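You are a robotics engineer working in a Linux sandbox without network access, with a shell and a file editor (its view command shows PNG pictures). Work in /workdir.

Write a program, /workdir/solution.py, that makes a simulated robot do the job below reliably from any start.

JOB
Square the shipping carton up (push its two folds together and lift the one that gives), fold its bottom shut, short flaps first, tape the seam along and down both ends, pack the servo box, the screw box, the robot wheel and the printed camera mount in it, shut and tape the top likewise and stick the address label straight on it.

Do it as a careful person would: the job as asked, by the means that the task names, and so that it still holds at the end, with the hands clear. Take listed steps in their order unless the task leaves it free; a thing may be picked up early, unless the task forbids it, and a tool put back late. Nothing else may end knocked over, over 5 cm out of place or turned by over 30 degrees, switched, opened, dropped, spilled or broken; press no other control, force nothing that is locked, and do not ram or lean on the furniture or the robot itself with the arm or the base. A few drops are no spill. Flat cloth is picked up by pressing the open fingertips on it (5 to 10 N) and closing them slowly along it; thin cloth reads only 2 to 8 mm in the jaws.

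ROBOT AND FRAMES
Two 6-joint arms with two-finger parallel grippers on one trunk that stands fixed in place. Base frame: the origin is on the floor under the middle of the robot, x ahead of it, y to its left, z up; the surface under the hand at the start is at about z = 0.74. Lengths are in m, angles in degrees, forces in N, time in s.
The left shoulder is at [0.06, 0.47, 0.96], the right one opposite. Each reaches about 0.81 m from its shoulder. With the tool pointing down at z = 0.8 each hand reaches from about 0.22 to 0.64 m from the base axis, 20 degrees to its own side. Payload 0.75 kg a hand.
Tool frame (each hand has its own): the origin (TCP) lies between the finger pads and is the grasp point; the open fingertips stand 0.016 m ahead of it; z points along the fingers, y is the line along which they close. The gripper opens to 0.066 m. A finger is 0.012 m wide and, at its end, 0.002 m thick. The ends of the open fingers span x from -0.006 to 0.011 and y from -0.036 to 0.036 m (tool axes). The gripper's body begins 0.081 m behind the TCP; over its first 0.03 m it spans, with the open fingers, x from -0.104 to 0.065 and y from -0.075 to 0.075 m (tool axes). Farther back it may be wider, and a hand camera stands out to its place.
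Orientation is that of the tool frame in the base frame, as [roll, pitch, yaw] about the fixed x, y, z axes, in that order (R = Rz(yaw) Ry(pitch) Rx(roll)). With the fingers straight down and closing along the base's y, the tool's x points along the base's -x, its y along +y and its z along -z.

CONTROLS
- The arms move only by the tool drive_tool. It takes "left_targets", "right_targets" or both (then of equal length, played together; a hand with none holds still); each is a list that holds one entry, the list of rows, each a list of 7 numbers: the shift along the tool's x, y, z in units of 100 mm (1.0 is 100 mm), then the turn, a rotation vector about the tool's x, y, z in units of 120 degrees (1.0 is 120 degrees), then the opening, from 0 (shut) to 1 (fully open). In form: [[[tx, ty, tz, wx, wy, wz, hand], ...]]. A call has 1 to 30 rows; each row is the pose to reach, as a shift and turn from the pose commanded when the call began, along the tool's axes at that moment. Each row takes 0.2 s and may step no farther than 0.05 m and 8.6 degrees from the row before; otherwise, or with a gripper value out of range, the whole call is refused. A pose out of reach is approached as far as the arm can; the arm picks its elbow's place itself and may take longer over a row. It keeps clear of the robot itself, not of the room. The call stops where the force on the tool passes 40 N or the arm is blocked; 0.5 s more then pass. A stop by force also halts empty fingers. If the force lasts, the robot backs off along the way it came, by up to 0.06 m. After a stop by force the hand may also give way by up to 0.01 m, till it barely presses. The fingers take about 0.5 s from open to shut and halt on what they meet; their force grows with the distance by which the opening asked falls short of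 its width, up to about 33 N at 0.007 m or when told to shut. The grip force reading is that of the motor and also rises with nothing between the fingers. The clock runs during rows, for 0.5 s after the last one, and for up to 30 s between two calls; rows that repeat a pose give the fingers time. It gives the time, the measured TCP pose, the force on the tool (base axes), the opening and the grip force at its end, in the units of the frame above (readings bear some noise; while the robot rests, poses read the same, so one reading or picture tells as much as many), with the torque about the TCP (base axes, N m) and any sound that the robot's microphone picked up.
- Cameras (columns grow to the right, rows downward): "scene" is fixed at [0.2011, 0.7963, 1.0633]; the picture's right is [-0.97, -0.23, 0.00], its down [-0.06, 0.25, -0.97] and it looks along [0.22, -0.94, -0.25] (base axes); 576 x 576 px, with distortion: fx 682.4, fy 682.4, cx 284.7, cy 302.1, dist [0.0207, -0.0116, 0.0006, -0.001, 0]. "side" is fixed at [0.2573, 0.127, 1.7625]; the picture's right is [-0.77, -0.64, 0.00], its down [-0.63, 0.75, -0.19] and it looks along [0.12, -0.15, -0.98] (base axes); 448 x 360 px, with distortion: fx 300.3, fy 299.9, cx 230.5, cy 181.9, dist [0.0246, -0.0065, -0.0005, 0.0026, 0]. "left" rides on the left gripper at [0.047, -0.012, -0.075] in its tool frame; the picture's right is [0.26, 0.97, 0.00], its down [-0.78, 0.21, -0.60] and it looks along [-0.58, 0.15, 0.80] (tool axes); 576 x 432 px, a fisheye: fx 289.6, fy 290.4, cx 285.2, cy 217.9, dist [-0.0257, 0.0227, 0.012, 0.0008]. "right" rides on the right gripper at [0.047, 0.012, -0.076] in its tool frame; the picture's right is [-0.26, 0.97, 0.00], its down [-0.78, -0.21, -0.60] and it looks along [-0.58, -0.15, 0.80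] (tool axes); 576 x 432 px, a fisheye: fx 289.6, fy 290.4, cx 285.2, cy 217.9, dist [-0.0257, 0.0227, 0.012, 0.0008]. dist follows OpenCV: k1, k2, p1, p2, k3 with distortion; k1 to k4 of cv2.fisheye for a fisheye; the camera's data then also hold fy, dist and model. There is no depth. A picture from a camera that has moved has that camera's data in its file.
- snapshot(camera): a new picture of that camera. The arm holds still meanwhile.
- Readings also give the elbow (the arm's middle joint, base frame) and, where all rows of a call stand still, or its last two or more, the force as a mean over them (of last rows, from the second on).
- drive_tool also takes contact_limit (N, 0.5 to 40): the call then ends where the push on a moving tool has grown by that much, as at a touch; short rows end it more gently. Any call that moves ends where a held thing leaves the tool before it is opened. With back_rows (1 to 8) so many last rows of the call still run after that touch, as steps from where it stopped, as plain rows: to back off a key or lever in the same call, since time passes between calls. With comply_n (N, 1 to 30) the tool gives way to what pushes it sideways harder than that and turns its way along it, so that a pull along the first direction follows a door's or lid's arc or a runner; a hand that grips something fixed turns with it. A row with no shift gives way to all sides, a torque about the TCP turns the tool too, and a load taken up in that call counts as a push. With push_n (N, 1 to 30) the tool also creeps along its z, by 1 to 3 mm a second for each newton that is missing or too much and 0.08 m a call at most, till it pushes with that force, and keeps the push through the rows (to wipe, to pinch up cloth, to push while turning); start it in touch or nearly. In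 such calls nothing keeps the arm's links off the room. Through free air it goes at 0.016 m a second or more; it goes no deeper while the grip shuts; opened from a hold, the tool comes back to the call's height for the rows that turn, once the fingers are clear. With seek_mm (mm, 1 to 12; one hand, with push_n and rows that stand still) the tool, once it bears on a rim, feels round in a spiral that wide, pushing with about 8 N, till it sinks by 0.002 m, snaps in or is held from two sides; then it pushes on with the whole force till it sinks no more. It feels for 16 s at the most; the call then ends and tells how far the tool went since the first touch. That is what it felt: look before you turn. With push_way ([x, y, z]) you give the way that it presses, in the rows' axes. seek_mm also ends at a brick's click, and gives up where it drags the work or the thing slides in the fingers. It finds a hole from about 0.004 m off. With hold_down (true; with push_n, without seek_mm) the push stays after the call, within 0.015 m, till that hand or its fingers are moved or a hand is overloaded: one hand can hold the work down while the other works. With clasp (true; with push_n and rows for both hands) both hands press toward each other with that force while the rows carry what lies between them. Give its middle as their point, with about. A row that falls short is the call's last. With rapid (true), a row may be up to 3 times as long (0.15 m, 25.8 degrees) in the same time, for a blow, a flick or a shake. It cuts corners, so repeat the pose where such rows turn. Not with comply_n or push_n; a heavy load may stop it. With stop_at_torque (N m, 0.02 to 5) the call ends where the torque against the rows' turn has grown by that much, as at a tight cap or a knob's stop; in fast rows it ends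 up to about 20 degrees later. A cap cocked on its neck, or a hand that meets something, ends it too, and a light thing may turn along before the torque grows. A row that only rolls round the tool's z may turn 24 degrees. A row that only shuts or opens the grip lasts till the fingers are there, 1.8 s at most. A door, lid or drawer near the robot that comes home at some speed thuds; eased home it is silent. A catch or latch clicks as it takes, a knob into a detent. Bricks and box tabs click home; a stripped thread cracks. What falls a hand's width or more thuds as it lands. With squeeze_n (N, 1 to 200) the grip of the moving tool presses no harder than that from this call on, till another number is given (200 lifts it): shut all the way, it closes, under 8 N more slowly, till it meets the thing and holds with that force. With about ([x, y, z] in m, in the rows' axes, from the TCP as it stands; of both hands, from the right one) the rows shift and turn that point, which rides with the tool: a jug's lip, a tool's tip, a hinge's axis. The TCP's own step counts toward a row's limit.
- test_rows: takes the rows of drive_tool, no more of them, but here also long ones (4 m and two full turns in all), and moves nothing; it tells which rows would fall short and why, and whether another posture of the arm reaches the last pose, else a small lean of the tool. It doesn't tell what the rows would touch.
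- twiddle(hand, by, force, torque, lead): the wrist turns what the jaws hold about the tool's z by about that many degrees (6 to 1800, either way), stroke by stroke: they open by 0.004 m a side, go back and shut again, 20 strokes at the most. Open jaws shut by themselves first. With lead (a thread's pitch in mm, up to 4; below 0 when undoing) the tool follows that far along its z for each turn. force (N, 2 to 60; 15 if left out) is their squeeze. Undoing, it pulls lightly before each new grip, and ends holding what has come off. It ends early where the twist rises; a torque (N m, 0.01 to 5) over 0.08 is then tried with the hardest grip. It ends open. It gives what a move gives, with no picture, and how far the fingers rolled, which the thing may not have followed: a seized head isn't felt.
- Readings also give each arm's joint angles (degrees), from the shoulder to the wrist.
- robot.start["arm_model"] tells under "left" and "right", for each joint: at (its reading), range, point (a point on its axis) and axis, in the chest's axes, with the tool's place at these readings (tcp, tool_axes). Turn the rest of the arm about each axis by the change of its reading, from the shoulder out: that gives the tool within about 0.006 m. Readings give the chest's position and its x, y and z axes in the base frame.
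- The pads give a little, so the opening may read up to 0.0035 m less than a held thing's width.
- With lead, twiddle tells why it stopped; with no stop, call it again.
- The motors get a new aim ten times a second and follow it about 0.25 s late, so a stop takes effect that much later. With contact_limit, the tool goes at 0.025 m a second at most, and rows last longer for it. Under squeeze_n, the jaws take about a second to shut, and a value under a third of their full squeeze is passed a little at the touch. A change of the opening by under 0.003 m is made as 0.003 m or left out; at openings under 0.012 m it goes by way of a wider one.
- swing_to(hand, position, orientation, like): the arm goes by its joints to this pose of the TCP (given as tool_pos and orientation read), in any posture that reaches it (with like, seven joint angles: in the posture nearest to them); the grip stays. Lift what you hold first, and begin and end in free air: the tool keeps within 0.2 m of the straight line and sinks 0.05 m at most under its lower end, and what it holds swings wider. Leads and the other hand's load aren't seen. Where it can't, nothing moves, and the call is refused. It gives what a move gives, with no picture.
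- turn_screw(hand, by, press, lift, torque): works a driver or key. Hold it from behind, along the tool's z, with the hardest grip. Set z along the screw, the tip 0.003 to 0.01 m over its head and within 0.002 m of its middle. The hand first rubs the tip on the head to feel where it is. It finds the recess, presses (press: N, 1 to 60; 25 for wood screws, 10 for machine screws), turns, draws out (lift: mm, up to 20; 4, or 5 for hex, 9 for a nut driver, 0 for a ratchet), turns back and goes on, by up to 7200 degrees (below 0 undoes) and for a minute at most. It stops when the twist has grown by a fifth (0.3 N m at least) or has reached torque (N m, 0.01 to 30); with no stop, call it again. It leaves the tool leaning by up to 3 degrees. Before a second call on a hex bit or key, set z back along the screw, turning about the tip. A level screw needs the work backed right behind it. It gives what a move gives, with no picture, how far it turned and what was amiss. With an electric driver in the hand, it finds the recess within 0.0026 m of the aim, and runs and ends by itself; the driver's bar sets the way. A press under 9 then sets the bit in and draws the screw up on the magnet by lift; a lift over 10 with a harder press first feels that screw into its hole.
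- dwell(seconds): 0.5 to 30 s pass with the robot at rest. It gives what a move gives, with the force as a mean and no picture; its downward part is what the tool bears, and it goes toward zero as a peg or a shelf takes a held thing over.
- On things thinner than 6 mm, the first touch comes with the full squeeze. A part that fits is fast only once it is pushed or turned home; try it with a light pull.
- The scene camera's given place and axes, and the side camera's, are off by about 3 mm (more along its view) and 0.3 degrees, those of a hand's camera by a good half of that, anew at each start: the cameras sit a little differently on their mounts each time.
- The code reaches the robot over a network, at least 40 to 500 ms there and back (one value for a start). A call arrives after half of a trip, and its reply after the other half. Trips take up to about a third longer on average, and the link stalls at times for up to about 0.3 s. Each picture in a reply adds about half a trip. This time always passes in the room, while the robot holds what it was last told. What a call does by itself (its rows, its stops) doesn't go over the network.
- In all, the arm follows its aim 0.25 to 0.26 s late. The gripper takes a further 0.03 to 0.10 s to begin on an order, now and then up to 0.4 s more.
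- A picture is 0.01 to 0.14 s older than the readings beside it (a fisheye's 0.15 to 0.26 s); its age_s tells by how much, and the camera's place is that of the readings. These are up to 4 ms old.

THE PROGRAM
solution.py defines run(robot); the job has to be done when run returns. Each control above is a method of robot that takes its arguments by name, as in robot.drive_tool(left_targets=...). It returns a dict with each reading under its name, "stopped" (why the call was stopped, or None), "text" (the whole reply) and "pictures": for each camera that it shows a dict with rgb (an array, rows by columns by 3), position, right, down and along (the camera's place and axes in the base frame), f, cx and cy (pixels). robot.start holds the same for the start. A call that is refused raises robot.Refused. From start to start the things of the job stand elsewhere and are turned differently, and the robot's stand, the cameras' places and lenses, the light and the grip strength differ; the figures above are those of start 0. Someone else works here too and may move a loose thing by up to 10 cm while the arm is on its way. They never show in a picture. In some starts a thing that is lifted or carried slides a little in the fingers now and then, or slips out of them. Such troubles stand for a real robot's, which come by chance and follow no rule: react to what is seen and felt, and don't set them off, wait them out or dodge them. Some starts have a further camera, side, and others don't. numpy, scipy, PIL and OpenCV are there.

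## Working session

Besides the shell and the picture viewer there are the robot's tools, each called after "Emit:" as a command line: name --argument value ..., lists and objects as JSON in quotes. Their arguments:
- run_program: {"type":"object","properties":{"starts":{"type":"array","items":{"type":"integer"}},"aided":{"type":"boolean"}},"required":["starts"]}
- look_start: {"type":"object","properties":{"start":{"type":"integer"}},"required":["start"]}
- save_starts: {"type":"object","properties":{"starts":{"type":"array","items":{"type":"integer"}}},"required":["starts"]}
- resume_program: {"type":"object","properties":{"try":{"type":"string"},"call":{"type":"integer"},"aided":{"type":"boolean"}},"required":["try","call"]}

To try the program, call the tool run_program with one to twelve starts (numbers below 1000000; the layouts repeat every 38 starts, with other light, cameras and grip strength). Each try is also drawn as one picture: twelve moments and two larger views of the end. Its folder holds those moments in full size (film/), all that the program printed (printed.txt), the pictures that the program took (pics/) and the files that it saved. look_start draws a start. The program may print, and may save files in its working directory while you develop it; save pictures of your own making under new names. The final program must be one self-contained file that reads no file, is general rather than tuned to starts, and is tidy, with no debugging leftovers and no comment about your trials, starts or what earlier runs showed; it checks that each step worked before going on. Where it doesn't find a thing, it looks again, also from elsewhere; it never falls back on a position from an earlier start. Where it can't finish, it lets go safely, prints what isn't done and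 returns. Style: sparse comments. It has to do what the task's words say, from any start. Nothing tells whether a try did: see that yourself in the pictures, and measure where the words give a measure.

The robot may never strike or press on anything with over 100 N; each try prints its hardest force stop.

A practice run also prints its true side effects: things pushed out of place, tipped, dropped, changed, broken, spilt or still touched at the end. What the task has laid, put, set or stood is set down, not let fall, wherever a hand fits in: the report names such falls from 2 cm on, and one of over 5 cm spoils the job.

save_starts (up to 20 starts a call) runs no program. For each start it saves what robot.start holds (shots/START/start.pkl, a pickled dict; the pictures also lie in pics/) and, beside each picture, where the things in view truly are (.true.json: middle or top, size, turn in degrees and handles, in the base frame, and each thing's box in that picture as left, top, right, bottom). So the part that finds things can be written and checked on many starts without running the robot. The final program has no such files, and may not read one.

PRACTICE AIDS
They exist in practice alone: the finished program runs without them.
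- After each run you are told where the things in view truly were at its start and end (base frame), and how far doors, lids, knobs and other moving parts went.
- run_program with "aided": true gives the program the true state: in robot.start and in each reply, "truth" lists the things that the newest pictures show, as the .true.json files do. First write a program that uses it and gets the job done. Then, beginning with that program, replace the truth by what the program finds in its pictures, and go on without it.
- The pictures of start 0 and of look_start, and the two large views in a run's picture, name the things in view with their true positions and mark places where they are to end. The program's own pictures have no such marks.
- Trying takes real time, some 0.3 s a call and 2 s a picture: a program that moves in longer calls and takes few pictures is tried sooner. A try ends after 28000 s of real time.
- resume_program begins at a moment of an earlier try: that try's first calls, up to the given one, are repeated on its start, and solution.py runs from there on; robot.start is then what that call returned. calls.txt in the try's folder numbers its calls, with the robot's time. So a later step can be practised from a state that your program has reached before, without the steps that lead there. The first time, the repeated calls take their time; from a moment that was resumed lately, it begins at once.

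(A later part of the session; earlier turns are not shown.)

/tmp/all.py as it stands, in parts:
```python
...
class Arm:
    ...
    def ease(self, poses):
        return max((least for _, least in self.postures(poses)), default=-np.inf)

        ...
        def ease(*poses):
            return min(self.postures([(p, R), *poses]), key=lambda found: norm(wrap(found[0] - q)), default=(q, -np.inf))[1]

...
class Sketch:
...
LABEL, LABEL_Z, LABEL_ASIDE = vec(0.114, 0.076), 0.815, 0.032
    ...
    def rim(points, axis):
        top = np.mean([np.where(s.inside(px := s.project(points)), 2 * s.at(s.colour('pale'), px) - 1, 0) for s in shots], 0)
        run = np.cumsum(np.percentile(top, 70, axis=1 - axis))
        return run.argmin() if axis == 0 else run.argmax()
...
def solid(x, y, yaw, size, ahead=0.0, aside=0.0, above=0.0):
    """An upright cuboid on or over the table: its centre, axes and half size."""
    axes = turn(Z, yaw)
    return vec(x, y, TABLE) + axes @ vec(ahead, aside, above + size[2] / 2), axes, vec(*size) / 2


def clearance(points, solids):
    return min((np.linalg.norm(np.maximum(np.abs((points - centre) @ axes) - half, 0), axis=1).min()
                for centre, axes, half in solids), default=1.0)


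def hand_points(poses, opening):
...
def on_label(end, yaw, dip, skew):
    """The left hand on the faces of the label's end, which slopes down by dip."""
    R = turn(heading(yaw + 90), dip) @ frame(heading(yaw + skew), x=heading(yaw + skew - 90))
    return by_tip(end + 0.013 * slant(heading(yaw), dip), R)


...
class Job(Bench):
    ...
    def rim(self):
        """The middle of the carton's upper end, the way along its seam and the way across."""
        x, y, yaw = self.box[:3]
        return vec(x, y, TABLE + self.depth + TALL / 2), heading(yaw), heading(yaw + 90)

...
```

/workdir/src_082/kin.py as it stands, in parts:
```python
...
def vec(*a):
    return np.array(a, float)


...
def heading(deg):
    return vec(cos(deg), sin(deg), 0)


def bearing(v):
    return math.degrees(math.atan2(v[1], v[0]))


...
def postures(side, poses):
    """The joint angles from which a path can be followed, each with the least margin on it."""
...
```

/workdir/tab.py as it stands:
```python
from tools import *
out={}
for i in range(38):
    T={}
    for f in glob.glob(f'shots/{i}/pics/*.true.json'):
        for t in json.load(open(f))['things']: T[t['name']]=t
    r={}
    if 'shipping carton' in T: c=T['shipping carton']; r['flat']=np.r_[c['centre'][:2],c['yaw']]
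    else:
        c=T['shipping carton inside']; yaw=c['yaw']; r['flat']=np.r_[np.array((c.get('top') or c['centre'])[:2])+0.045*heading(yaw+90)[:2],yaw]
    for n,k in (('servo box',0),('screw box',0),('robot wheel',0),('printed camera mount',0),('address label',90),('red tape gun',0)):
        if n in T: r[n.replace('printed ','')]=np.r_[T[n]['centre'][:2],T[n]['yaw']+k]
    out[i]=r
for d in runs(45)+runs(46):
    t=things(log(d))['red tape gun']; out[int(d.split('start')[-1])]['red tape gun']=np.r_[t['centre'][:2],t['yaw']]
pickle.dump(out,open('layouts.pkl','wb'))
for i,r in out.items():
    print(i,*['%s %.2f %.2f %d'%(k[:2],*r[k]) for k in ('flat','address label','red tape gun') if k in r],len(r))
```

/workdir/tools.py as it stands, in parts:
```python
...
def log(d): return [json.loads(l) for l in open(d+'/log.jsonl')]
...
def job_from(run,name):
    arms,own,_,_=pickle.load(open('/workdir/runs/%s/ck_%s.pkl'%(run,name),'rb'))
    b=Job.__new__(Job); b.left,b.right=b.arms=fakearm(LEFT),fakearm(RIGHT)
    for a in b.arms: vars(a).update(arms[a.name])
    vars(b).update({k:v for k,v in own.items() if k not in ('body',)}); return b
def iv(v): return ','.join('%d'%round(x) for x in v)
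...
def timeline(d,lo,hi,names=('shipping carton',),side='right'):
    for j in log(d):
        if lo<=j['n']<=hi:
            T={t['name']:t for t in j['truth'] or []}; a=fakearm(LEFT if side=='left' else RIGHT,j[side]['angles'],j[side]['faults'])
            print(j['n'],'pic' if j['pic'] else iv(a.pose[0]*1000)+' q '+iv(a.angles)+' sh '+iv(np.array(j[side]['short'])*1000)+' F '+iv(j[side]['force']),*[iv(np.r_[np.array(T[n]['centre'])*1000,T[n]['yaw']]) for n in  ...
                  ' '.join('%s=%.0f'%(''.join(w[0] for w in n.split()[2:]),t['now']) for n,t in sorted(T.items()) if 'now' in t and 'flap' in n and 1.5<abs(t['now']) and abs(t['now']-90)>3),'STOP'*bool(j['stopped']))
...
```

```bash
cd /workdir && cat src/job7.py src/main.py; cat exp/stand_in.py exp/r1.py exp/r2.py
```

```text
    def plan_label(self):
        """The left hand's skew against the label, and its way onto the loose end and off the feeder."""
        def grade(skew, path):
            laying = [on_label(aim - back * u + up * Z, bearing(u), dip, skew) for back, up, dip in ((0, 0.075, 20), (0.06, 0.01, 25))]
            return min(self.grade(self.left, path, 0.03, [solid(*self.box[:3], (0.218, 0.158, 0.106))]), self.left.ease(laying) / 12, 0.7)

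        (x, y, yaw), (top, u, w) = self.label, self.rim()
        way, aim = heading(yaw), top - 0.045 * u - LABEL_ASIDE * w
        end = vec(x, y, LABEL_Z + 0.002) - LABEL[0] / 2 * way
        steps = (0.032, 0.03), (0.03, 0.005), (0, 0), (0.01, 0.03), (0.035, 0.09)
        return max(((skew, [on_label(end - back * way + up * Z, yaw, dip, skew) for back, up in steps])
                    for skew in (0, -15, 15, -30, 30, -45) for dip in (20, 27, 34)), key=lambda plan: grade(*plan))

    def take_label(self):
        """Pinches the label's loose end and peels it off the feeder; gives the hand's skew against it."""
        arm = self.left
        self.rest(self.right)
        for wide in (1.0, 1.3, 1.0):
            found = find_label(self.watch(vec(*self.label[:2], LABEL_Z), [arm], wide), around(self.label, 0.16))
            if found is not None and norm((found - self.label) * (1, 1, 0.002)) < 0.012:
                break
            self.label = self.label if found is None else found
        else:
            raise Failed('the label is not on its feeder')
        skew, path = self.plan_label()
        self.bot.travel({arm: path}, self.height, 0.024)
        self.bot.move({arm: path[1:2]})
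        self.bot.settle(arm)
        self.bot.move({arm: path[2:3]}, step=0.015)
        self.bot.settle(arm, within=0.003, tries=1)
        self.bot.grip(arm, 0, squeeze_n=15)
        self.bot.wait(0.5)
        self.bot.move({arm: path[3:]}, step=0.012, insist=2)
        return skew

    def smoothing(self, along, gap, height=0.0, push=FREE):
        top, u, w = self.rim()
        return (*by_tip(top + along * u - LABEL_ASIDE * w + (height + 0.002) * Z, pointing(bearing(-u), 65)), gap, push)

    def lay_label(self, skew):
        """Lines the held label up over the near flap, lays it down and presses its far end on; False if the hand is empty."""
        def at(back, up, dip=20, gap=0.0):
            return (*on_label(end - back * u + up * Z, yaw, dip, skew), gap)

        left, right, (top, u, w) = self.left, self.right, self.rim()
        end = aim = top - 0.045 * u - 0.008 * w + 0.002 * Z
        yaw, guess = bearing(u), np.r_[aim[:2], bearing(u), aim[2] + 0.075]
        self.bot.travel({right: [(aim + 0.18 * u + 0.17 * Z, pointing(bearing(-u), 55))]}, HIGH, OPEN)
        self.bot.travel({left: [at(0, 0.075), at(0.014, 0.006, 25), at(0.07, 0.012, 25)]}, 0.99)
        for _ in range(4):
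            self.bot.settle(left)
            shots = [self.bot.look(right)]
            fit = max((Fit(shots, lambda x: [held_label(*x)], guess + (0, 0, k, 0), (0.012, 0.012, 10, 0.005), (24, 16, 10, 6, 4, 3)[skip:])
                       for k in (0, -12, 12) for skip in (0, 2)), key=lambda fit: fit.share)
            if fit.share < 0.3:
                return False
            off = (guess - fit.x) * (1 if fit.share > 0.65 else 0.5)
            end, yaw = end + flat(off), yaw + off[2]
            if norm(off[:3] * (1, 1, 0.002)) < 0.005:
                break
            self.bot.move({left: [at(0, 0.075)]})
        end = end + (0.008 - LABEL_ASIDE) * w
        self.bot.move({left: [at(0, 0.075)]})
        self.bot.settle(left)
        for pose in (at(0, 0.052), at(0.003, 0.035), at(0.007, 0.02, 22), at(0.01, 0.007, 25)):
            self.bot.move({left: [pose]}, step=0.01)
            left.correct(0.5)
        self.bot.travel({right: [self.smoothing(0.045, 0.04, 0.03), self.smoothing(0, 0.04)]}, 0.9, 0.04)
        self.bot.settle(right)
        for along in (0.045, 0.015):
            self.bot.move({right: [self.smoothing(along, 0.04, 0.008), self.smoothing(along, 0.04, 0, -6 * Z), ()]}, step=0.012)
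            if along > 0.02:
                self.bot.move({right: [self.smoothing(along, 0.04, 0.008)]})
        self.bot.move({left: [at(0.01, 0.011, 25, 0.014)] * 3 + [at(0.06, 0.011, 25, 0.014), at(0.09, 0.08, 35, OPEN)]}, step=0.01, insist=2, squeeze_n=200)
        return True

    def smooth_label(self):
        """The left hand steadies the carton while the right hand strokes the label from end to end."""
        top, u, w = self.rim()
        steady = [(*by_tip(top - 0.088 * u + 0.04 * w + up * Z, pointing(bearing(u), 50)), 0.03, -force * Z) for up, force in ((0.04, 0), (0.002, 0), (0.002, 12))]
        self.bot.travel({self.left: steady}, 0.9, 0.03)
        self.bot.move({self.left: steady}, step=0.015)
        for gap in (0.052, 0.018):
            for end in (-0.052, 0.052):
                self.bot.move({self.right: [self.smoothing(self.right.goal[0] @ u - top @ u - 0.007, None, 0.012), self.smoothing(0, gap, 0.012), (),
                                            self.smoothing(0, gap, 0, -5 * Z), self.smoothing(end, gap, 0, 2 * np.sign(end) * u - 5 * Z)]}, step=0.012)
        self.bot.move({self.left: steady[::-1], self.right: [self.smoothing(0.052, 0.018), self.smoothing(0.052, 0.018, 0.05)]}, step=0.02)

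    def stick_label(self):
        for _ in range(3):
            skew = self.take_label()
            if self.lay_label(skew):
                self.smooth_label()
                shots, (top, u, w) = self.see_box(self.box), self.rim()
                fit = Fit(shots, lambda x: [label(*x, top[2] + 0.002)], np.r_[(top - LABEL_ASIDE * w)[:2], bearing(u)], PLACE, (20, 12, 6, 4, 3))
                if fit.share < 0.5 or abs(fit.x[2] - bearing(u)) > 6:
                    raise Failed('the label does not lie straight')
                return
            self.bot.grip(self.left, OPEN, squeeze_n=200)
        raise Failed('the label could not be taken')

    def let_go(self):
        """Lays down what the hands hold and takes them clear."""
        for arm in self.arms:
            if arm.origin is None:
                arm.carry()
                self.bot.move({arm: [(*arm.pose, None, FREE)]}, step=0.02, insist=1)
                self.open(arm)
            self.bot.move({arm: [(None, None, None, FREE), arm.highest(arm.aim, arm.goal[0][2] + 0.06)]}, step=0.02, insist=1)
        if self.right.weight:
            self.lay_gun()
        for arm in sorted(self.arms, key=lambda arm: -arm.side * arm.goal[0][1]):
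            if arm.width:
                self.put_down(arm, arm.origin, self.height)
            self.rest(arm)

    def review(self):
        """Looks where the things are after a mishap."""
        if self.gun is None:
            return
        if self.items:
            shots = self.views(SURVEY + FARTHER)
            found = {name: find_item(shots, name, WHOLE_TOP) for name in self.items}
            self.items.update({name: place for name, place in found.items() if place is not None})
        self.see_carton()
        if self.astray:
            self.retrieve_gun()


def run(robot):
    job = Job(robot)
    steps = [('finding the things', job.survey), ('squaring the carton up', job.square_up),
             ('standing it bottom up', lambda: job.stand(ON_FLAPS)), ('folding the bottom', job.fold), ('taping the bottom', job.seal),
             ('laying it over', job.tip_over), ('standing it upright', lambda: job.stand(ON_BOTTOM)),
             *[('packing the ' + name, functools.partial(job.pack, name)) for name in ITEMS],
             ('folding the top', job.fold), ('taping the top', job.seal), ('sticking the label on', job.stick_label)]
    troubles = []
    while steps and len(troubles) < 6:
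        try:
            if troubles:
                job.let_go()
                job.review()
            steps[0][1]()
            steps, troubles = steps[1:], []
        except (Failed, robot.Refused) as trouble:
            troubles.append(trouble)
    try:
        job.let_go()
    except (Failed, robot.Refused) as trouble:
        print('The hands may not be clear:', trouble)
    if steps:
        print('Not done: %s (%s)' % (', '.join(name for name, _ in steps), troubles[0]))


def loud(on):
    BOT.loud = on


def todo(job, first, last):
    steps = [('survey', job.survey), ('square', job.square_up), ('stood', lambda: job.stand(ON_FLAPS)), ('folded', job.fold), ('sealed', job.seal),
             ('tipped', job.tip_over), ('upright', lambda: job.stand(ON_BOTTOM)), *[(n, (lambda k=k: job.pack(k))) for n, k in zip(('servo', 'screw', 'wheel', 'packed'), ITEMS)], ('folded2', job.fold), ('sealed2', job.seal), ('label', job.stick_label)]
    names = [n for n, _ in steps]
    return steps[names.index(first):names.index(last) + 1]


def resync(job, robot, run, name):
    restore(job, '/workdir/runs/%s/ck_%s.pkl' % (run, name))
    BOT.last.update({k: v for k, v in robot.start.items() if k != 'pictures'})
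    for a in job.arms:
        a.read(robot.start); a.opening = a.gap; a.rest()
    for a in job.arms:
        job.bot.swing(a, a.q)


def auto(robot, last='label', tweak=None):
    import glob, os
    job = Job(robot); best = []
    for f in sorted(glob.glob('/workdir/runs/*/say.txt'))[::-1][:80]:
        for l in open(f):
            w = l.split()
            if len(w) > 3 and w[2] == 'MARK' and abs(float(w[0]) - robot.start['time_s']) < 12:
                r = _pickle.load(open(os.path.dirname(f) + '/ck_%s.pkl' % w[3], 'rb'))[3]
                best.append((norm(vec(*r['left_tool_pos']) - robot.start['left_tool_pos']) + norm(vec(*r['right_tool_pos']) - robot.start['right_tool_pos']) + abs(float(w[0]) - robot.start['time_s']) / 1000, f.split('/')[-2], w[3]))
    _, run, name = min(best)
    say('RESUME', run, name, '%.4f' % _)
    resync(job, robot, run, name)
    if tweak: tweak(job)
    steps = todo(job, 'survey', last); names = [n for n, _ in steps]
    if name.startswith('failed_'):
        job.let_go(); job.review()
    stages(job, steps[names.index(name[7:]) if name.startswith('failed_') else names.index(name) + 1:])


def run(robot):
    job = Job(robot)
    stages(job, todo(job, 'survey', 'label'))


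def run(robot):
    global TRIES
    TRIES = 1
    auto(robot, 'folded')
```

```bash
cd /workdir && cat s.sh; cat src/main_dev.py | head -130; ./s.sh 87 84 sealed2 | cut -c1-220 | head -30
```

```text
#!/bin/bash
# s.sh RUN START [from-mark] : compact say.txt
f=/workdir/runs/$(printf %03d $1)_start$2/say.txt
if [ -n "$3" ]; then sed -n "/MARK $3\$/,\$p" $f; else cat $f; fi | sed 's/share //; s/ lbf=90//; s/ rbf=90//; s/ bbf=90//; s/ fbf=90//' | awk '{ if ($3=="~") {$1="";$2="";$3=""; printf "%s;", $0; t=1} else {if (t) print ""; t=0; print} }' | tr -s ' ' | cut -c1-${W:-260}


def _wrap(cls, name, after=None):
    old = getattr(cls, name)
    def new(self, *a, **k):
        r = old(self, *a, **k)
        say(name, *(after(self, r, *a) if after else ()))
        return r
    setattr(cls, name, new)


_best_fit = best_fit
def best_fit(*a, **k):
    f = _best_fit(*a, **k)
    say('fit', iv(f.x * np.r_[1000, 1000, np.ones(len(f.x) - 2)]), 'share %.2f' % f.share, *state())
    return f


_move = Robot.move
def _moved(self, ways, *a, **k):
    r = _move(self, ways, *a, **k)
    self.moved = list(ways)
    if self.heard.strip() and not self.loud: say('~', self.heard.strip()[7:], gun_state(JOB).split('ro')[-1])
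    if getattr(self, 'loud', False) and not k.get('spin') == 8: hands('')
    return r
Robot.move = _moved


def stages(job, todo, ck=None):
    import traceback
    if ck: restore(job, '/workdir/runs/%s/ck_%s.pkl' % ck)
    for name, step in todo:
        for k in range(TRIES):
            try:
                if k: job.let_go(); job.review()
                step()
                mark(job, name)
                break
            except Exception as e:
                say('FAILED', repr(e), *[l.strip()[20:] for l in traceback.format_exc().split('\n') if 'line' in l][-4:] * (not isinstance(e, Failed) or 'reach [' in repr(e) or 'way of' in repr(e) or 'slipped' in repr(e)))
                if k == 0: mark(job, 'failed_' + name)
                if k + 1 == TRIES or not isinstance(e, Failed): return print('FAILED', repr(e))
    job.let_go()


TRIES = 6


def true_rim(job):
    top, u, w = job.rim(); c = truth().get('shipping carton')
    if not c: return top, u, w
    u = heading(c['yaw']) * np.sign(heading(c['yaw']) @ u); w = np.cross(Z, u); f = np.array(c['centre'])
    return f + w * 0.0769 * np.sign((top - f) @ w) + TALL / 2 * Z, u, w


def gun_state(job):
    from scipy.optimize import least_squares
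    g = truth().get('red tape gun')
    if not g or not job.right.weight: return ''
    p, R = job.right.pose
    c, h, H = np.array(g['centre']), np.array(g['handles'][0]), np.column_stack([Z, Y, -X])
    def held(x):
        G = R @ turn(Y, x[2]) @ turn(X, x[3]) @ H
        return p - G @ (GUN_GRIP + vec(x[0], 0, x[1])) + R[:, 1] * x[4], G
    def res(x):
        o, G = held(x)
        return np.r_[(o - c) / 0.001, (o + G @ vec(-0.094, -0.018, 0) - h) / 0.001, x / vec(0.02, 0.02, 20, 20, 0.003)]
    G = held(least_squares(res, np.zeros(5), x_scale=[0.01, 0.01, 5, 5, 0.01]).x)[1]
    ro = c + G @ vec(0.141, -0.05, 0); top, u, w = true_rim(job); B = np.column_stack([u, w, Z]); g = B.T @ G
    return 'n %s/%s ro %s phi %.0f/%.0f' % (iv(R.T @ (ro - p) * 1000), iv(job.right.nose * 1000), iv((ro - top - 0.003 * Z) @ B * 1000), math.degrees(math.atan2(-g[2, 0], -g[0, 0])), math.degrees(math.asin(g[2, 2])))


_hands = hands
def hands(tag=''):
    _hands(tag + ' ' + (gun_state(JOB) if 'JOB' in globals() else ''))
_jinit = Job.__init__
def _jstart(self, robot):
    _jinit(self, robot)
    global JOB
    JOB = self
Job.__init__ = _jstart
for _n in ('fold_short', 'bend_long', 'crease', 'fold_long', 'hold_shut', 'take_gun', 'lay_gun', 'tape', 'stand', 'spread', 'tip_over'):
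    _wrap(Job, _n, lambda s, r, *a: state())
_wrap(Job, 'lower', lambda s, r, *a: (a[0], r, iv(s.right.short * 1000), iv(s.box * np.r_[1000, 1000, np.ones(6)]), *state()))
_least = least_tape
def least_tape(*a):
    r = _least(*a); say('least_tape %.2f' % r); return r
_tape = Job.tape
def _taping(self):
    truth(['scene']); r = _tape(self); truth(['scene']); return r
Job.tape = _taping
_see_roller = Job.see_roller
def _sr(self, *a):
    r = _see_roller(self, *a)
    if not r: say('NO ROLLER', a)
    truth(['scene'] * 0)
    return r
Job.see_roller = _sr
def label_state():
    T = truth(['scene']); l, c = T.get('address label'), T.get('shipping carton')
    if not l or not c: return (l and iv(np.array(l['centre']) * 1000),)
    top, u, w = true_rim(JOB)
    return 'label', iv((np.array(l['centre']) - top) @ np.column_stack([u, w, Z]) * 1000), 'yaw %.0f' % wrap(l['yaw'] - c['yaw'] - 90, 180), l['foot_top_z']
for _n in ('take_label', 'lay_label', 'smooth_label'):
    _wrap(Job, _n, lambda s, r, *a: (r, *label_state()))
for _n in ('bend', 'drag', 'nudge', 'search'):
    _wrap(Job, _n, lambda s, r, *a: ())
def item_state(s, r, arm, name, grasp, *a):
    t = truth().get(name.replace('camera', 'printed camera'))
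    return arm.name[0], name[:5], r, grasp[:2], iv(s.items[name] * (1000, 1000, 1)), t and iv(np.array(t['centre']) * 1000)
for _n in ('pick', 'shift'):
    _wrap(Job, _n, item_state)
def gun_truth():
    g = truth().get('red tape gun')
    return g and '%s %.0f tilt %s' % (iv(np.array(g['centre']) * 1000), g['yaw'], g.get('tilt'))
_fallen = find_fallen
def find_fallen(shots):
    r = _fallen(shots); say('fallen', r if r is None else iv(r * (1000, 1000, 1, 1)), 'true', gun_truth()); return r
for _n in ('topple', 'retrieve_gun'):
    _wrap(Job, _n, lambda s, r, *a: (gun_truth(),))
1708 #1108 MARK sealed2
1736 #1121 take_label -30 label -181,151,33 yaw -76 [0.847, 0.906]
1740 #1122 FAILED Failed('the left hand cannot reach [ 0.38 -0.1 0.92]') line 2260, in new line 2076, in lay_label line 504, in travel line 500, in route
1740 #1122 MARK failed_label
1765 #1134 fit 376,-143,-96,89,86,91,92,115 0.81 (454,-149,792 -96) btf=90 ftf=90 ltf=92 lw=92 rtf=93
1774 #1141 FAILED Failed('the label is not on its feeder')
1790 #1152 fit 376,-143,-97,89,87,90,93,123 0.74 (454,-149,792 -96) btf=90 ftf=90 ltf=92 lw=92 rtf=93
1800 #1159 FAILED Failed('the label is not on its feeder')
1815 #1170 fit 375,-143,-96,89,85,85,36,129 0.74 (454,-149,792 -96) btf=90 ftf=90 ltf=92 lw=92 rtf=93
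1826 #1177 FAILED Failed('the label is not on its feeder')
1841 #1188 fit 375,-143,-97,89,-10,84,36,110 0.72 (454,-149,792 -96) btf=90 ftf=90 ltf=92 lw=92 rtf=93
1851 #1195 FAILED Failed('the label is not on its feeder')
1867 #1206 fit 375,-143,-96,89,-10,85,36,114 0.73 (454,-149,792 -96) btf=90 ftf=90 ltf=92 lw=92 rtf=93
1877 #1213 FAILED Failed('the label is not on its feeder')
```

```bash
cd /workdir && cat tools.py | head -120; ls runs/087_start84 | head -40
```

```text
import cv2, numpy as np, json, pickle, glob, os, sys
open('/tmp/all.py','w').write(''.join(open(_f).read() for _f in ['/workdir/src/%s.py'%n for n in 'kin cam bot see shapes scene room plan'.split()]+sorted(glob.glob('/workdir/src/job*.py'))))
exec(compile(open('/tmp/all.py').read(),'/tmp/all.py','exec'))
np.set_printoptions(precision=4, suppress=True, linewidth=200)
def mm(v): return (np.asarray(v)*1000).round().astype(int)
def mont(files, out='v/a.png', cols=3, scale=1.0, labels=None):
    ims=[cv2.imread(f) if isinstance(f,str) else f for f in files]
    ims=[cv2.resize(i,None,fx=scale,fy=scale,interpolation=cv2.INTER_CUBIC if scale>1 else cv2.INTER_AREA) if scale!=1 else i.copy() for i in ims]
    h=max(i.shape[0] for i in ims); w=max(i.shape[1] for i in ims)
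    rows=(len(ims)+cols-1)//cols
    M=np.zeros((rows*h,cols*w,3),np.uint8)
    for k,i in enumerate(ims):
        if labels: cv2.putText(i,str(labels[k]),(4,16),cv2.FONT_HERSHEY_SIMPLEX,0.5,(0,255,255),1)
        M[(k//cols)*h:(k//cols)*h+i.shape[0],(k%cols)*w:(k%cols)*w+i.shape[1]]=i
    cv2.imwrite(out,M)
def loadpic(f):
    j=json.load(open(f[:-4]+'.json')); j['rgb']=cv2.imread(f)[...,::-1].copy(); return j
def runs(n):
    return sorted(glob.glob('/workdir/runs/%03d_*'%n),key=lambda d:int(''.join(c for c in d.split('start')[-1] if c.isdigit())))
def last(): return max(int(os.path.basename(d).split('_')[0]) for d in glob.glob('/workdir/runs/*'))
def log(d): return [json.loads(l) for l in open(d+'/log.jsonl')]
def fakearm(side,angles=None,faults=None):
    a=Arm.__new__(Arm); a.side=side; a.name='left' if side==LEFT else 'right'; a.faults=np.zeros(15) if faults is None else np.r_[faults,np.zeros(3)][:15]; a.angles=None if angles is None else np.array(angles); return a
def picfiles(d): return [f for f in sorted(glob.glob(d+'/pics/*.png'),key=lambda f:int(os.path.basename(f).split('_')[0])) if not os.path.basename(f).startswith('000')]
def shots(d,arms=None,sel=None):
    """(shot, log entry) of each picture of a run"""
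    L=[j for j in log(d) if j['pic']]; F=picfiles(d); F=F[len(F)-len(L):]; out=[]; white={}
    for k,(f,j) in enumerate(zip(F,L)):
        if sel is not None and k not in sel and k-len(L) not in sel: continue
        n=j['pic'][0]; a=None
        if n in ('left','right'):
            a=arms[n] if arms else fakearm(LEFT if n=='left' else RIGHT,faults=j[n]['faults']); a.angles=np.array(j[n]['angles'])
        s=Shot(loadpic(f),j.get('white',{}).get(n) and np.array(j['white'][n]),a); s.file=f; out.append((s,j))
    return out
def things(js):
    T={}
    for j in js:
        for t in j['truth'] or []: T[t['name'].replace('shipping carton ','')]=t
    return T
def pics(d,cams=('',),out='v/a.png',cols=4,scale=0.7,sel=None,crop=None):
    f=[x for x in picfiles(d) if any(c in os.path.basename(x) for c in cams)]
    if sel is not None: f=f[sel] if isinstance(sel,slice) else [f[i] for i in sel]
    ims=[cv2.imread(x) for x in f]
    if crop: ims=[i[crop[1]:crop[3],crop[0]:crop[2]] for i in ims]
    mont(ims,out,cols,scale,[os.path.basename(x)[:-4] for x in f]); print(d,len(f))
def ik(side,p,R): return [(q.round(0),round(margin(q))) for q in inverse(side,p,R)]
def unroll(s,box,depth,pitch=0.001):
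    top=vec(box[0],box[1],TABLE+depth+TALL/2+0.003); u,w=heading(box[2]),heading(box[2]+90)
    k=np.arange(-0.2,0.2,pitch); a=np.arange(-0.07,0.07,pitch)
    line=top+np.clip(k,-0.1085,0.1085)[:,None]*u-np.maximum(np.abs(k)-0.1085,0)[:,None]*Z
    n=np.where(np.abs(k)[:,None]>0.1085,np.sign(k)[:,None]*u,Z)
    P=line[None]+a[:,None,None]*w; px=s.project(P); v=s.eye-line; face=(v*n).sum(1)/np.linalg.norm(v,axis=1)>0.1
    im=s.at(s.rgb,px)[...,::-1]*(face&s.inside(px))[...,None]
    g=(np.clip(s.at(s.a-s.b,px)/1.2,0,1)*255*face).astype(np.uint8)[...,None].repeat(3,2)
    return im.astype(np.uint8),g
def job_from(run,name):
    arms,own,_,_=pickle.load(open('/workdir/runs/%s/ck_%s.pkl'%(run,name),'rb'))
    b=Job.__new__(Job); b.left,b.right=b.arms=fakearm(LEFT),fakearm(RIGHT)
    for a in b.arms: vars(a).update(arms[a.name])
    vars(b).update({k:v for k,v in own.items() if k not in ('body',)}); return b
def iv(v): return ','.join('%d'%round(x) for x in v)
def trace(d,lo,hi,side='right'):
    for j in log(d):
        if lo<=j['n']<=hi and not j['pic']:
            a=fakearm(LEFT if side=='left' else RIGHT,j[side]['angles'],j[side]['faults']); p,R=a.pose
            print(j['n'],iv(p*1000),'q',iv(a.angles),'aim',iv(j[side]['aim']),'sh',iv(np.array(j[side]['short'])*1000),'F',iv(j[side]['force']),'g%.0f'%(j[side]['gap']*1000),j['heard'][7:],j['stopped'] and 'STOP' or '')
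def guntrace(d,lo,hi):
    from scipy.optimize import least_squares
    for j in log(d):
        T=things([j]); g=T.get('red tape gun'); c0=T.get('shipping carton')
        if not(lo<=j['n']<=hi) or j['pic'] or not g or not c0: continue
        a=fakearm(RIGHT,j['right']['angles'],j['right']['faults']); p,R=a.pose
        c,h,H=np.array(g['centre']),np.array(g['handles'][0]),np.column_stack([Z,Y,-X])
        def held(x):
            G=R@turn(Y,x[2])@turn(X,x[3])@H
            return p-G@(GUN_GRIP+vec(x[0],0,x[1]))+R[:,1]*x[4],G
        def res(x):
            o,G=held(x); return np.r_[(o-c)/0.001,(o+G@vec(-0.094,-0.018,0)-h)/0.001,x/vec(0.02,0.02,20,20,0.003)]
        G=held(least_squares(res,np.zeros(5),x_scale=[0.01,0.01,5,5,0.01]).x)[1]; ro=c+G@vec(0.141,-0.05,0)
        u=heading(c0['yaw']); u=u*np.sign(-u[1]); w=np.cross(Z,u); f=np.array(c0['centre']); top=f+w*0.0769*np.sign(0.35-f[0])+(TALL/2+0.003)*Z; B=np.column_stack([u,w,Z]); gg=B.T@G
        print(j['n'],'n',iv(R.T@(ro-p)*1000),'ro',iv((ro-top)@B*1000),'phi %.0f'%math.degrees(math.atan2(-gg[2,0],-gg[0,0])),'sh',iv(np.array(j['right']['short'])@B*1000),'box',iv(f*1000),j['heard'][7:])
def wire(s,faces,col=(0,255,0),im=None):
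    im=s.rgb[...,::-1].copy() if im is None else im
    for c,a,b in faces:
        P=[c+a*t for t in np.linspace(0,1,6)]+[c+a+b*t for t in np.linspace(0,1,6)]+[c+b+a*t for t in np.linspace(1,0,6)]+[c+b*t for t in np.linspace(1,0,6)]
        cv2.polylines(im,[(s.project(np.array(P))*16).astype(np.int32)],True,col,1,cv2.LINE_AA,4)
    return im
def timeline(d,lo,hi,names=('shipping carton',),side='right'):
    for j in log(d):
        if lo<=j['n']<=hi:
            T={t['name']:t for t in j['truth'] or []}; a=fakearm(LEFT if side=='left' else RIGHT,j[side]['angles'],j[side]['faults'])
            print(j['n'],'pic' if j['pic'] else iv(a.pose[0]*1000)+' q '+iv(a.angles)+' sh '+iv(np.array(j[side]['short'])*1000)+' F '+iv(j[side]['force']),*[iv(np.r_[np.array(T[n]['centre'])*1000,T[n]['yaw']]) for n in names if n in T],
                  ' '.join('%s=%.0f'%(''.join(w[0] for w in n.split()[2:]),t['now']) for n,t in sorted(T.items()) if 'now' in t and 'flap' in n and 1.5<abs(t['now']) and abs(t['now']-90)>3),'STOP'*bool(j['stopped']))
def seen(d,lo,hi,ck='survey'):
    """shots with calls lo..hi as the program had them, with final faults and finger masks"""
    b=job_from(d.split('/')[-1],ck); out=[]
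    for s,j in shots(d,{a.name:a for a in b.arms},sel=[k for k,j in enumerate(x for x in log(d) if x['pic']) if lo<=j['n']<=hi]):
        if s.arm is not None:
            s.balance(s.arm.white); s.fingers=s.arm.fingers if j[s.arm.name]['gap']>0.06 else None; out.append((s,j))
    return out
calls.txt
ck_failed_label.pkl
ck_failed_servo.pkl
ck_folded.pkl
ck_folded2.pkl
ck_packed.pkl
ck_screw.pkl
ck_sealed.pkl
ck_sealed2.pkl
ck_servo.pkl
ck_square.pkl
ck_stood.pkl
ck_survey.pkl
ck_tipped.pkl
ck_upright.pkl
ck_wheel.pkl
film
film.png
log.jsonl
pics
printed.txt
say.txt
solution.py
```

```bash
cd /workdir && cat src/kin.py | sed -n 60,167p && cat > t32.py <<'E'
from tools import *
b=job_from('087_start84','sealed2')
print(b.label,b.box,b.front)
(x, y, yaw), (top, u, w) = b.label, b.rim()
way, aim = heading(yaw), top - 0.045 * u - LABEL_ASIDE * w
end = vec(x, y, LABEL_Z + 0.002) - LABEL[0] / 2 * way
steps = (0.032, 0.03), (0.03, 0.005), (0, 0), (0.01, 0.03), (0.035, 0.09)
for skew in (0,-15,15,-30,30,-45,45):
  for dip in (20,34):
    path=[on_label(end - back * way + up * Z, yaw, dip, skew) for back, up in steps]
    laying = [on_label(aim - back * u + up * Z, bearing(u), dip, skew) for back, up, dip in ((0, 0.075, 20), (0.06, 0.01, 25))]
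    print(skew,dip,[(iv(q),round(m)) for q,m in b.left.postures(path) if m>-3],'|',[(iv(q),round(m)) for q,m in b.left.postures(laying) if m>-3])
E
python3 t32.py
```

```text
def slant(way, dip):
    return unit(way) * cos(dip) - Z * sin(dip)


def wrap(deg, period=360):
    return (deg + period / 2) % period - period / 2


def rotvec(R):
    return Rot.from_matrix(R).as_rotvec()


def angle_between(Ra, Rb):
    return math.degrees(math.acos(np.clip((np.trace(Ra.T @ Rb) - 1) / 2, -1, 1)))


def frame(z, x=None, y=None):
    z = unit(z)
    if x is not None:
        x = unit(x - z * (z @ x))
        return np.column_stack([x, np.cross(z, x), z])
    y = unit(y - z * (z @ y))
    return np.column_stack([np.cross(y, z), y, z])


def pointing(azimuth, dip, roll=0):
    """Tool axes with the jaws level and the camera underneath, then rolled."""
    return frame(slant(heading(azimuth), dip), y=heading(azimuth + 90)) @ turn(Z, roll)


# -------------------------------------------------------------- kinematics

UPPER, FORE, HAND, CRANK = 0.30594, 0.3, 0.2, math.atan2(0.06, 0.3)
Q_LOW, Q_HIGH = vec(-175, -104, 14, -175, -105, -175), vec(175, 70, 163, 175, 126, 175)
MIRROR = {LEFT: np.diag([1.0, -1.0, 1.0]), RIGHT: np.eye(3)}
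FLANGE = turn(Y, 90)


def shoulder(side):
    return vec(0.06, 0.47 * side, 0.96)


def links(side, q):
    """Shoulder, elbow, wrist and TCP, and the tool's axes."""
    a, M = np.radians(q), MIRROR[side]
    R = spun(Z * a[0])
    elbow = R @ spun(Y * (a[1] + CRANK)) @ Z * UPPER
    R = R @ spun(Y * (a[1] + a[2] - math.pi / 2))
    wrist = elbow + R[:, 0] * FORE
    R = R @ spun(X * a[3]) @ spun(Y * a[4]) @ spun(X * a[5]) @ FLANGE
    return np.array([0 * Z, elbow, wrist, wrist + R[:, 2] * HAND]) @ M + shoulder(side), M @ R @ M


def forward(side, q):
    points, R = links(side, q)
    return points[3], R


def inverse(side, p, R):
    """Both wrist postures for a pose, not checked against the limits."""
    M = MIRROR[side]
    R = M @ R @ M
    w = M @ (p - shoulder(side)) - R[:, 2] * HAND
    d = norm(w)
    if not 0.05 < d < UPPER + FORE - 1e-4:
        return []
    bend = math.acos((d * d - UPPER ** 2 - FORE ** 2) / (2 * UPPER * FORE))
    lean = math.atan2(norm(w[:2]), w[2]) - math.atan2(FORE * math.sin(bend), UPPER + FORE * math.cos(bend))
    q = [math.atan2(w[1], w[0]), lean - CRANK, bend + CRANK]
    W = (spun(Z * q[0]) @ spun(Y * (q[1] + q[2] - math.pi / 2))).T @ R @ FLANGE.T
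    b = math.acos(np.clip(W[0, 0], -1, 1))
    a, c = math.atan2(W[1, 0], -W[2, 0]), math.atan2(W[0, 1], W[0, 2])
    return [wrap(np.degrees(q + [a, b, c])), wrap(np.degrees(q + [a + math.pi, -b, c + math.pi]))]


def margin(q):
    return np.minimum(q - Q_LOW, Q_HIGH - q).min()


def follow(side, q, p, R):
    """The posture for a pose that continues from q, or None."""
    return min((q + wrap(s - q) for s in inverse(side, p, R)), key=lambda s: np.abs(s - q).sum(), default=None)


def postures(side, poses):
    """The joint angles from which a path can be followed, each with the least margin on it."""
    found = []
    for first in inverse(side, *poses[0][:2]):
        q, least = first, np.inf
        for pose in poses:
            q = follow(side, q, *pose[:2])
            if q is None:
                return []
            wrist = pose[0] - HAND * pose[1][:, 2]
            least = min(least, margin(q), q[4] * np.sign(first[4]) - 5, 600 * max(wrist[2] - 0.915, wrist[0] - 0.21))
        found.append((first, least))
    return found


def torques(side, q, forces):
    """Joint torques that carry the arm and give forces at points of the tool."""
    def work(q):
        points, R = links(side, q)
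        return 6.9 * points[1, 2] + 8.8 * points[2, 2] + sum(
            force @ (points[3] + R @ point) for force, point in [(7.8 * Z, vec(-0.015, 0, -0.115))] + forces)
    now = work(q)
    return np.array([work(q + step) - now for step in np.eye(6) * 0.01]) / math.radians(0.01)
[0.5936 0.0183 4.4838] [  0.3751  -0.1429 -96.3597  88.0968  84.736   89.0716  93.7625 104.4973] 0.275
0 20 [('62,58,64,-84,60,-154', 6), ('62,58,64,96,-60,26', 6)] | [('51,40,84,97,43,-29', 29), ('51,40,84,-83,-43,151', 24)]
0 34 [('60,54,61,-65,55,-170', -2), ('60,54,61,115,-55,10', 9)] | [('51,40,84,97,43,-29', 29), ('51,40,84,-83,-43,151', 24)]
-15 20 [('58,50,82,-105,45,-135', 14), ('58,50,82,75,-45,45', 14)] | [('47,49,68,82,60,-14', 21), ('47,49,68,-98,-60,166', 9)]
-15 34 [('56,46,79,-82,35,-154', 10), ('56,46,79,98,-35,26', 18)] | [('47,49,68,82,60,-14', 21), ('47,49,68,-98,-60,166', 9)]
15 20 [] | [('56,35,94,126,29,-54', 24), ('56,35,94,-54,-29,126', 24)]
15 34 [] | [('56,35,94,126,29,-54', 24), ('56,35,94,-54,-29,126', 24)]
-30 20 [('53,46,92,-137,38,-108', 17), ('53,46,92,43,-38,72', 17)] | [('45,63,40,75,79,0', 7)]
-30 34 [('51,42,90,-122,21,-117', 14), ('51,42,90,58,-21,63', 14)] | [('45,63,40,75,79,0', 7)]
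30 20 [] | [('63,34,98,176,25,-97', -1), ('63,34,98,-4,-25,83', 20)]
30 34 [] | [('63,34,98,176,25,-97', -1), ('63,34,98,-4,-25,83', 20)]
-45 20 [('46,46,97,6,-38,100', 18)] | []
-45 34 [('45,42,95,178,24,-63', -3), ('45,42,95,-2,-24,117', 12)] | []
45 20 [] | [('70,36,97,-142,34,-132', 5), ('70,36,97,38,-34,48', 5)]
45 34 [] | [('70,36,97,-142,34,-132', 5), ('70,36,97,38,-34,48', 5)]
```

```bash
cd /workdir && cat > t32.py <<'E'
from tools import *
import glob
seenl=set()
for d in sorted(glob.glob('runs/08[2-7]_*')):
  if not os.path.exists(d+'/ck_sealed2.pkl'): continue
  st=int(d.split('start')[1])
  b=job_from(d[5:],'sealed2')
  (x, y, yaw), (top, u, w) = b.label, b.rim()
  way, aim = heading(yaw), top - 0.045 * u - LABEL_ASIDE * w
  end = vec(x, y, LABEL_Z + 0.002) - LABEL[0] / 2 * way
  steps = (0.032, 0.03), (0.03, 0.005), (0, 0), (0.01, 0.03), (0.035, 0.09)
  out=[]
  for skew in (0,-8,-15,-22,15,-30,30):
   o=[]
   for dip in (20,27,34):
    path=[on_label(end - back * way + up * Z, yaw, dip, skew) for back, up in steps]
    laying = [on_label(aim - back * u + up * Z, bearing(u), dip, skew) for back, up, dip in ((0, 0.075, 20), (0.01,0.006,25),(0.07, 0.01, 25))]
    o.append((max(b.left.ease(path),-9),clearance(hand_points(path,0.03),[solid(*b.box[:3], (0.218, 0.158, 0.106))])*1000,max(b.left.ease(laying),-9),dip))
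   o=max(o,key=lambda o:min(o[:3]))
   if min(o[:3])>0 or st==84: out.append('%d:%s'%(skew,iv(o)))
  if st==84 or sum(min(map(int,o.split(':')[1].split(',')[:3]))>=12 for o in out)<2: print(st,st%38,iv(b.label*(1000,1000,1)),iv(b.box[:3]*(1000,1000,1)),*out)
E
python3 t32.py; python3 tab.py | cut -c1-170 | head -42
```

```text
18 18 447,40,-5 350,-157,-92 0:7,33,26,34 -8:9,47,23,34 -15:7,60,20,34 -22:5,74,15,34 15:7,4,19,34 -30:9,87,9,34
36 36 539,0,0 356,-141,-94 -8:20,0,24,34 -15:23,3,21,34 -22:21,11,16,34 -30:22,24,10,20
66 28 566,73,27 389,-145,-97 -8:10,0,18,34 -15:15,8,14,34 -22:19,12,8,34
8 8 595,20,5 375,-144,-98 -8:14,3,19,34 -15:18,11,15,34 -22:16,19,9,20
30 30 543,2,0 351,-144,-95 -8:20,0,24,34 -15:22,3,20,34 -22:21,15,16,34 -30:21,26,9,20
84 8 594,18,4 375,-143,-96 0:6,0,24,20 -8:14,0,20,34 -15:18,9,16,34 -22:16,15,11,20 15:-9,0,24,20 -30:17,30,2,20 30:-9,0,20,20
86 10 541,5,0 354,-134,-93 -8:20,0,25,34 -15:23,3,22,34 -22:21,8,18,34 -30:21,20,11,20
0 fl 0.43 -0.12 -117 ad 0.56 0.12 26 re 0.45 -0.45 12 7
1 fl 0.39 -0.04 -77 ad 0.59 0.25 3 re 0.50 -0.41 -5 7
2 fl 0.47 -0.22 -112 ad 0.53 0.04 -6 re 0.51 -0.54 19 7
3 fl 0.46 -0.10 -109 ad 0.50 0.29 4 re 0.46 -0.44 -4 7
4 fl 0.43 0.00 -92 ad 0.56 0.26 -31 re 0.45 -0.38 15 7
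5 fl 0.35 -0.10 -63 ad 0.51 0.22 -16 re 0.46 -0.50 -14 7
6 fl 0.46 -0.09 -97 ad 0.62 0.15 13 re 0.50 -0.52 -7 7
7 fl 0.40 -0.15 -68 ad 0.56 0.13 25 re 0.42 -0.48 11 7
8 fl 0.52 -0.25 -123 ad 0.59 0.03 5 re 0.49 -0.66 29 7
9 fl 0.41 -0.14 -111 ad 0.56 0.13 -16 re 0.42 -0.51 11 7
10 fl 0.41 -0.23 -90 ad 0.54 0.00 0 re 0.44 -0.62 10 7
11 fl 0.40 -0.09 -68 ad 0.58 0.10 -8 re 0.57 -0.53 2 7
12 fl 0.42 -0.16 -90 ad 0.57 0.05 -1 re 0.48 -0.60 2 7
13 fl 0.55 -0.18 -101 ad 0.59 0.05 0 6
14 fl 0.38 -0.06 -115 ad 0.50 0.21 0 6
15 fl 0.41 -0.12 -66 ad 0.58 0.15 -19 6
16 fl 0.39 -0.17 -108 ad 0.56 0.12 11 6
17 fl 0.40 -0.25 -68 ad 0.62 0.03 -16 6
18 fl 0.44 -0.20 -106 ad 0.45 0.04 -4 6
19 fl 0.38 -0.15 -71 ad 0.58 0.08 17 6
20 fl 0.42 -0.19 -77 ad 0.60 0.02 12 6
21 fl 0.46 -0.20 -91 ad 0.54 0.05 0 6
22 fl 0.47 -0.17 -90 ad 0.59 0.05 0 6
23 fl 0.41 -0.06 -85 ad 0.60 0.20 -30 6
24 fl 0.43 -0.22 -92 ad 0.45 -0.03 14 6
25 fl 0.42 -0.05 -69 ad 0.63 0.16 -10 6
26 fl 0.52 -0.12 -90 ad 0.64 0.10 0 6
27 fl 0.40 -0.15 -106 ad 0.56 0.07 17 6
28 fl 0.49 -0.22 -81 ad 0.56 0.07 27 6
29 fl 0.52 -0.13 -95 ad 0.59 0.09 -18 6
30 fl 0.41 -0.23 -90 ad 0.54 0.00 0 6
31 fl 0.45 -0.12 -67 ad 0.57 0.13 -12 6
32 fl 0.35 -0.19 -81 ad 0.51 0.11 -17 6
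33 fl 0.41 -0.17 -105 ad 0.56 0.16 -39 6
34 fl 0.45 -0.08 -82 ad 0.55 0.14 -20 6
35 fl 0.38 -0.15 -100 ad 0.59 0.08 19 6
36 fl 0.41 -0.23 -90 ad 0.54 0.00 0 6
37 fl 0.36 -0.12 -5 ad 0.55 0.12 17 re 0.43 -0.37 10 7
```

```bash
cd /workdir && ./s.sh 87 30 sealed2 | cut -c1-200 | head -30; python3 - <<'E'
from tools import *
d='runs/087_start30'
L=log(d)
n0=[j['n'] for j in L][0]
timeline(d,1060,1095,('address label',),'left')
E
```

```text
1507 #1054 MARK sealed2
1535 #1068 take_label -30 label -170,197,-27 yaw -79 [0.815, 0.816]
1578 #1098 lay_label True label -170,196,-27 yaw -79 [0.815, 0.816]
1601 #1106 smooth_label None label -182,176,-27 yaw -71 [0.815, 0.816]
1604 #1109 fit 350,-127,-103,88,91,97,100,115 0.88 (421,-147,792 -103) btf=90 ftf=90 ltf=90 lw=92 rtf=90
1604 #1109 FAILED Failed('the label does not lie straight')
1604 #1109 MARK failed_label
1619 #1120 fit 349,-128,-103,88,90,100,99,120 0.89 (421,-147,792 -103) btf=90 ftf=90 ltf=90 lw=92 rtf=90
1643 #1132 take_label -30 label -182,176,-27 yaw -71 [0.815, 0.816]
1660 #1139 lay_label False label -182,176,-27 yaw -71 [0.815, 0.816]
1688 #1153 take_label -30 label -182,176,-27 yaw -71 [0.815, 0.816]
1703 #1158 lay_label False label -182,176,-27 yaw -71 [0.815, 0.816]
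1732 #1173 take_label -30 label -182,176,-27 yaw -71 [0.815, 0.816]
1748 #1179 lay_label False label -182,176,-27 yaw -71 [0.815, 0.816]
1750 #1180 FAILED Failed('the label could not be taken')
1767 #1191 fit 349,-128,-103,89,89,115,99,127 0.89 (421,-147,792 -103) btf=90 ftf=90 ltf=90 lw=92 rtf=90
1792 #1204 take_label -30 label -182,176,-27 yaw -71 [0.815, 0.816]
1807 #1209 lay_label False label -182,176,-27 yaw -71 [0.815, 0.816]
1836 #1222 take_label -30 label -182,176,-27 yaw -71 [0.815, 0.816]
1852 #1228 lay_label False label -182,176,-27 yaw -71 [0.815, 0.816]
1881 #1242 take_label -30 label -164,130,15 yaw -74 [0.817, 0.898]
1919 #1267 lay_label True label -2,-30,2 yaw 0 [0.844, 0.845]
1942 #1275 smooth_label None label -1,-31,2 yaw 0 [0.844, 0.845]
1946 #1278 fit 350,-121,-106,88,90,120,103,128 0.90 (420,-145,792 -106) btf=90 ftf=90 ltf=90 lw=92 rtf=90
1946 #1278 MARK label
1060 443,51,1032 q 64,28,75,-61,66,-69 sh 6,-46,-184 F 1,-4,3 559,8,816,-84  
1061 453,3,853 q 61,44,96,-128,44,-112 sh -4,3,-6 F -3,6,5 559,8,816,-84  
1062 455,1,829 q 61,48,95,-130,45,-109 sh -4,4,-6 F -4,6,5 559,8,816,-84  
1063 452,6,822 q 61,48,96,-131,45,-108 sh -1,-1,0 F 1,-2,4 559,8,816,-84  
1064 482,11,819 q 57,49,93,-134,43,-108 sh -1,-2,-2 F -3,7,4 559,8,816,-84  
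1065 482,10,819 q 57,50,92,-134,42,-108 sh -1,-1,-2 F -4,6,4 559,8,816,-84  
1066 482,10,819 q 57,50,92,-134,42,-108 sh -1,-1,-2 F -4,5,4 559,8,816,-84  
1067 447,8,909 q 61,35,99,-121,40,-121 sh -1,-2,-1 F 4,-8,-7 559,8,816,-84  
1068 pic 559,8,816,-84  
1069 446,8,909 q 61,35,99,-121,40,-121 sh 0,-3,-2 F 4,-6,-5 559,8,816,-84  
1070 442,37,995 q 54,36,52,-15,77,-71 sh -87,-136,-74 F -9,13,-4 559,8,816,-84  
1071 356,-99,929 q 46,61,43,74,77,-1 sh -1,1,-7 F -1,1,3 559,8,816,-84  
1072 356,-99,922 q 46,61,44,74,77,-2 sh -1,1,-1 F 2,-3,3 559,8,816,-84  
1073 pic 559,8,816,-84  
1074 372,-93,917 q 45,61,45,75,75,-2 sh -2,-1,4 F 8,-6,-3 559,8,816,-84  
1075 369,-97,926 q 45,60,44,74,75,-2 sh 1,2,-4 F 1,-2,-5 559,8,816,-84  
1076 370,-95,924 q 45,60,45,75,75,-2 sh 0,0,-2 F 1,-2,2 559,8,816,-84  
1077 pic 559,8,816,-84  
1078 386,-90,919 q 44,61,44,76,74,-1 sh -1,-1,2 F 4,-3,2 559,8,816,-84  
1079 384,-91,925 q 44,60,46,75,74,-2 sh 1,0,-4 F 13,-12,-4 559,8,816,-84  
1080 384,-92,922 q 44,61,44,75,74,-1 sh 1,1,0 F -13,12,2 559,8,816,-84  
1081 pic 559,8,816,-84  
1082 401,-88,922 q 43,61,44,76,73,-1 sh -2,0,0 F -12,10,2 559,8,816,-84  
1083 pic 559,8,816,-84  
1084 416,-86,921 q 42,62,43,76,71,0 sh -2,0,0 F 1,1,1 559,8,816,-84  
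1085 389,-86,922 q 43,56,54,78,69,-6 sh 2,2,-1 F 13,-13,-3 559,8,816,-84  
1086 393,-82,920 q 43,56,55,78,68,-5 sh -2,-2,1 F 13,-12,-6 559,8,816,-84  
1087 391,-83,925 q 43,55,55,77,68,-6 sh 0,-1,-3 F 0,0,-4 559,8,816,-84  
1088 392,-83,900 q 43,58,55,78,68,-8 sh -1,0,-1 F -3,3,2 559,8,816,-84  
1089 389,-80,883 q 43,59,57,79,68,-11 sh 2,0,-2 F 2,-2,3 559,8,816,-84  
1090 390,-76,865 q 43,60,56,78,67,-10 sh 1,0,2 F -8,7,4 559,8,816,-84  
1091 393,-76,860 q 43,61,54,75,67,-7 sh -1,2,-6 F -12,10,7 559,8,816,-84  
1092 393,-76,860 q 43,61,54,75,68,-6 sh -1,3,-6 F -9,8,6 559,8,816,-84  
1093 393,-76,860 q 43,61,54,75,67,-7 sh -1,3,-6 F -9,8,6 559,8,816,-84  
1094 393,-76,860 q 43,61,54,75,67,-6 sh -2,2,-6 F -9,7,5 559,8,816,-84  
1095 393,-76,860 q 43,61,54,75,67,-6 sh -2,2,-6 F -7,7,6 559,8,816,-84  
```

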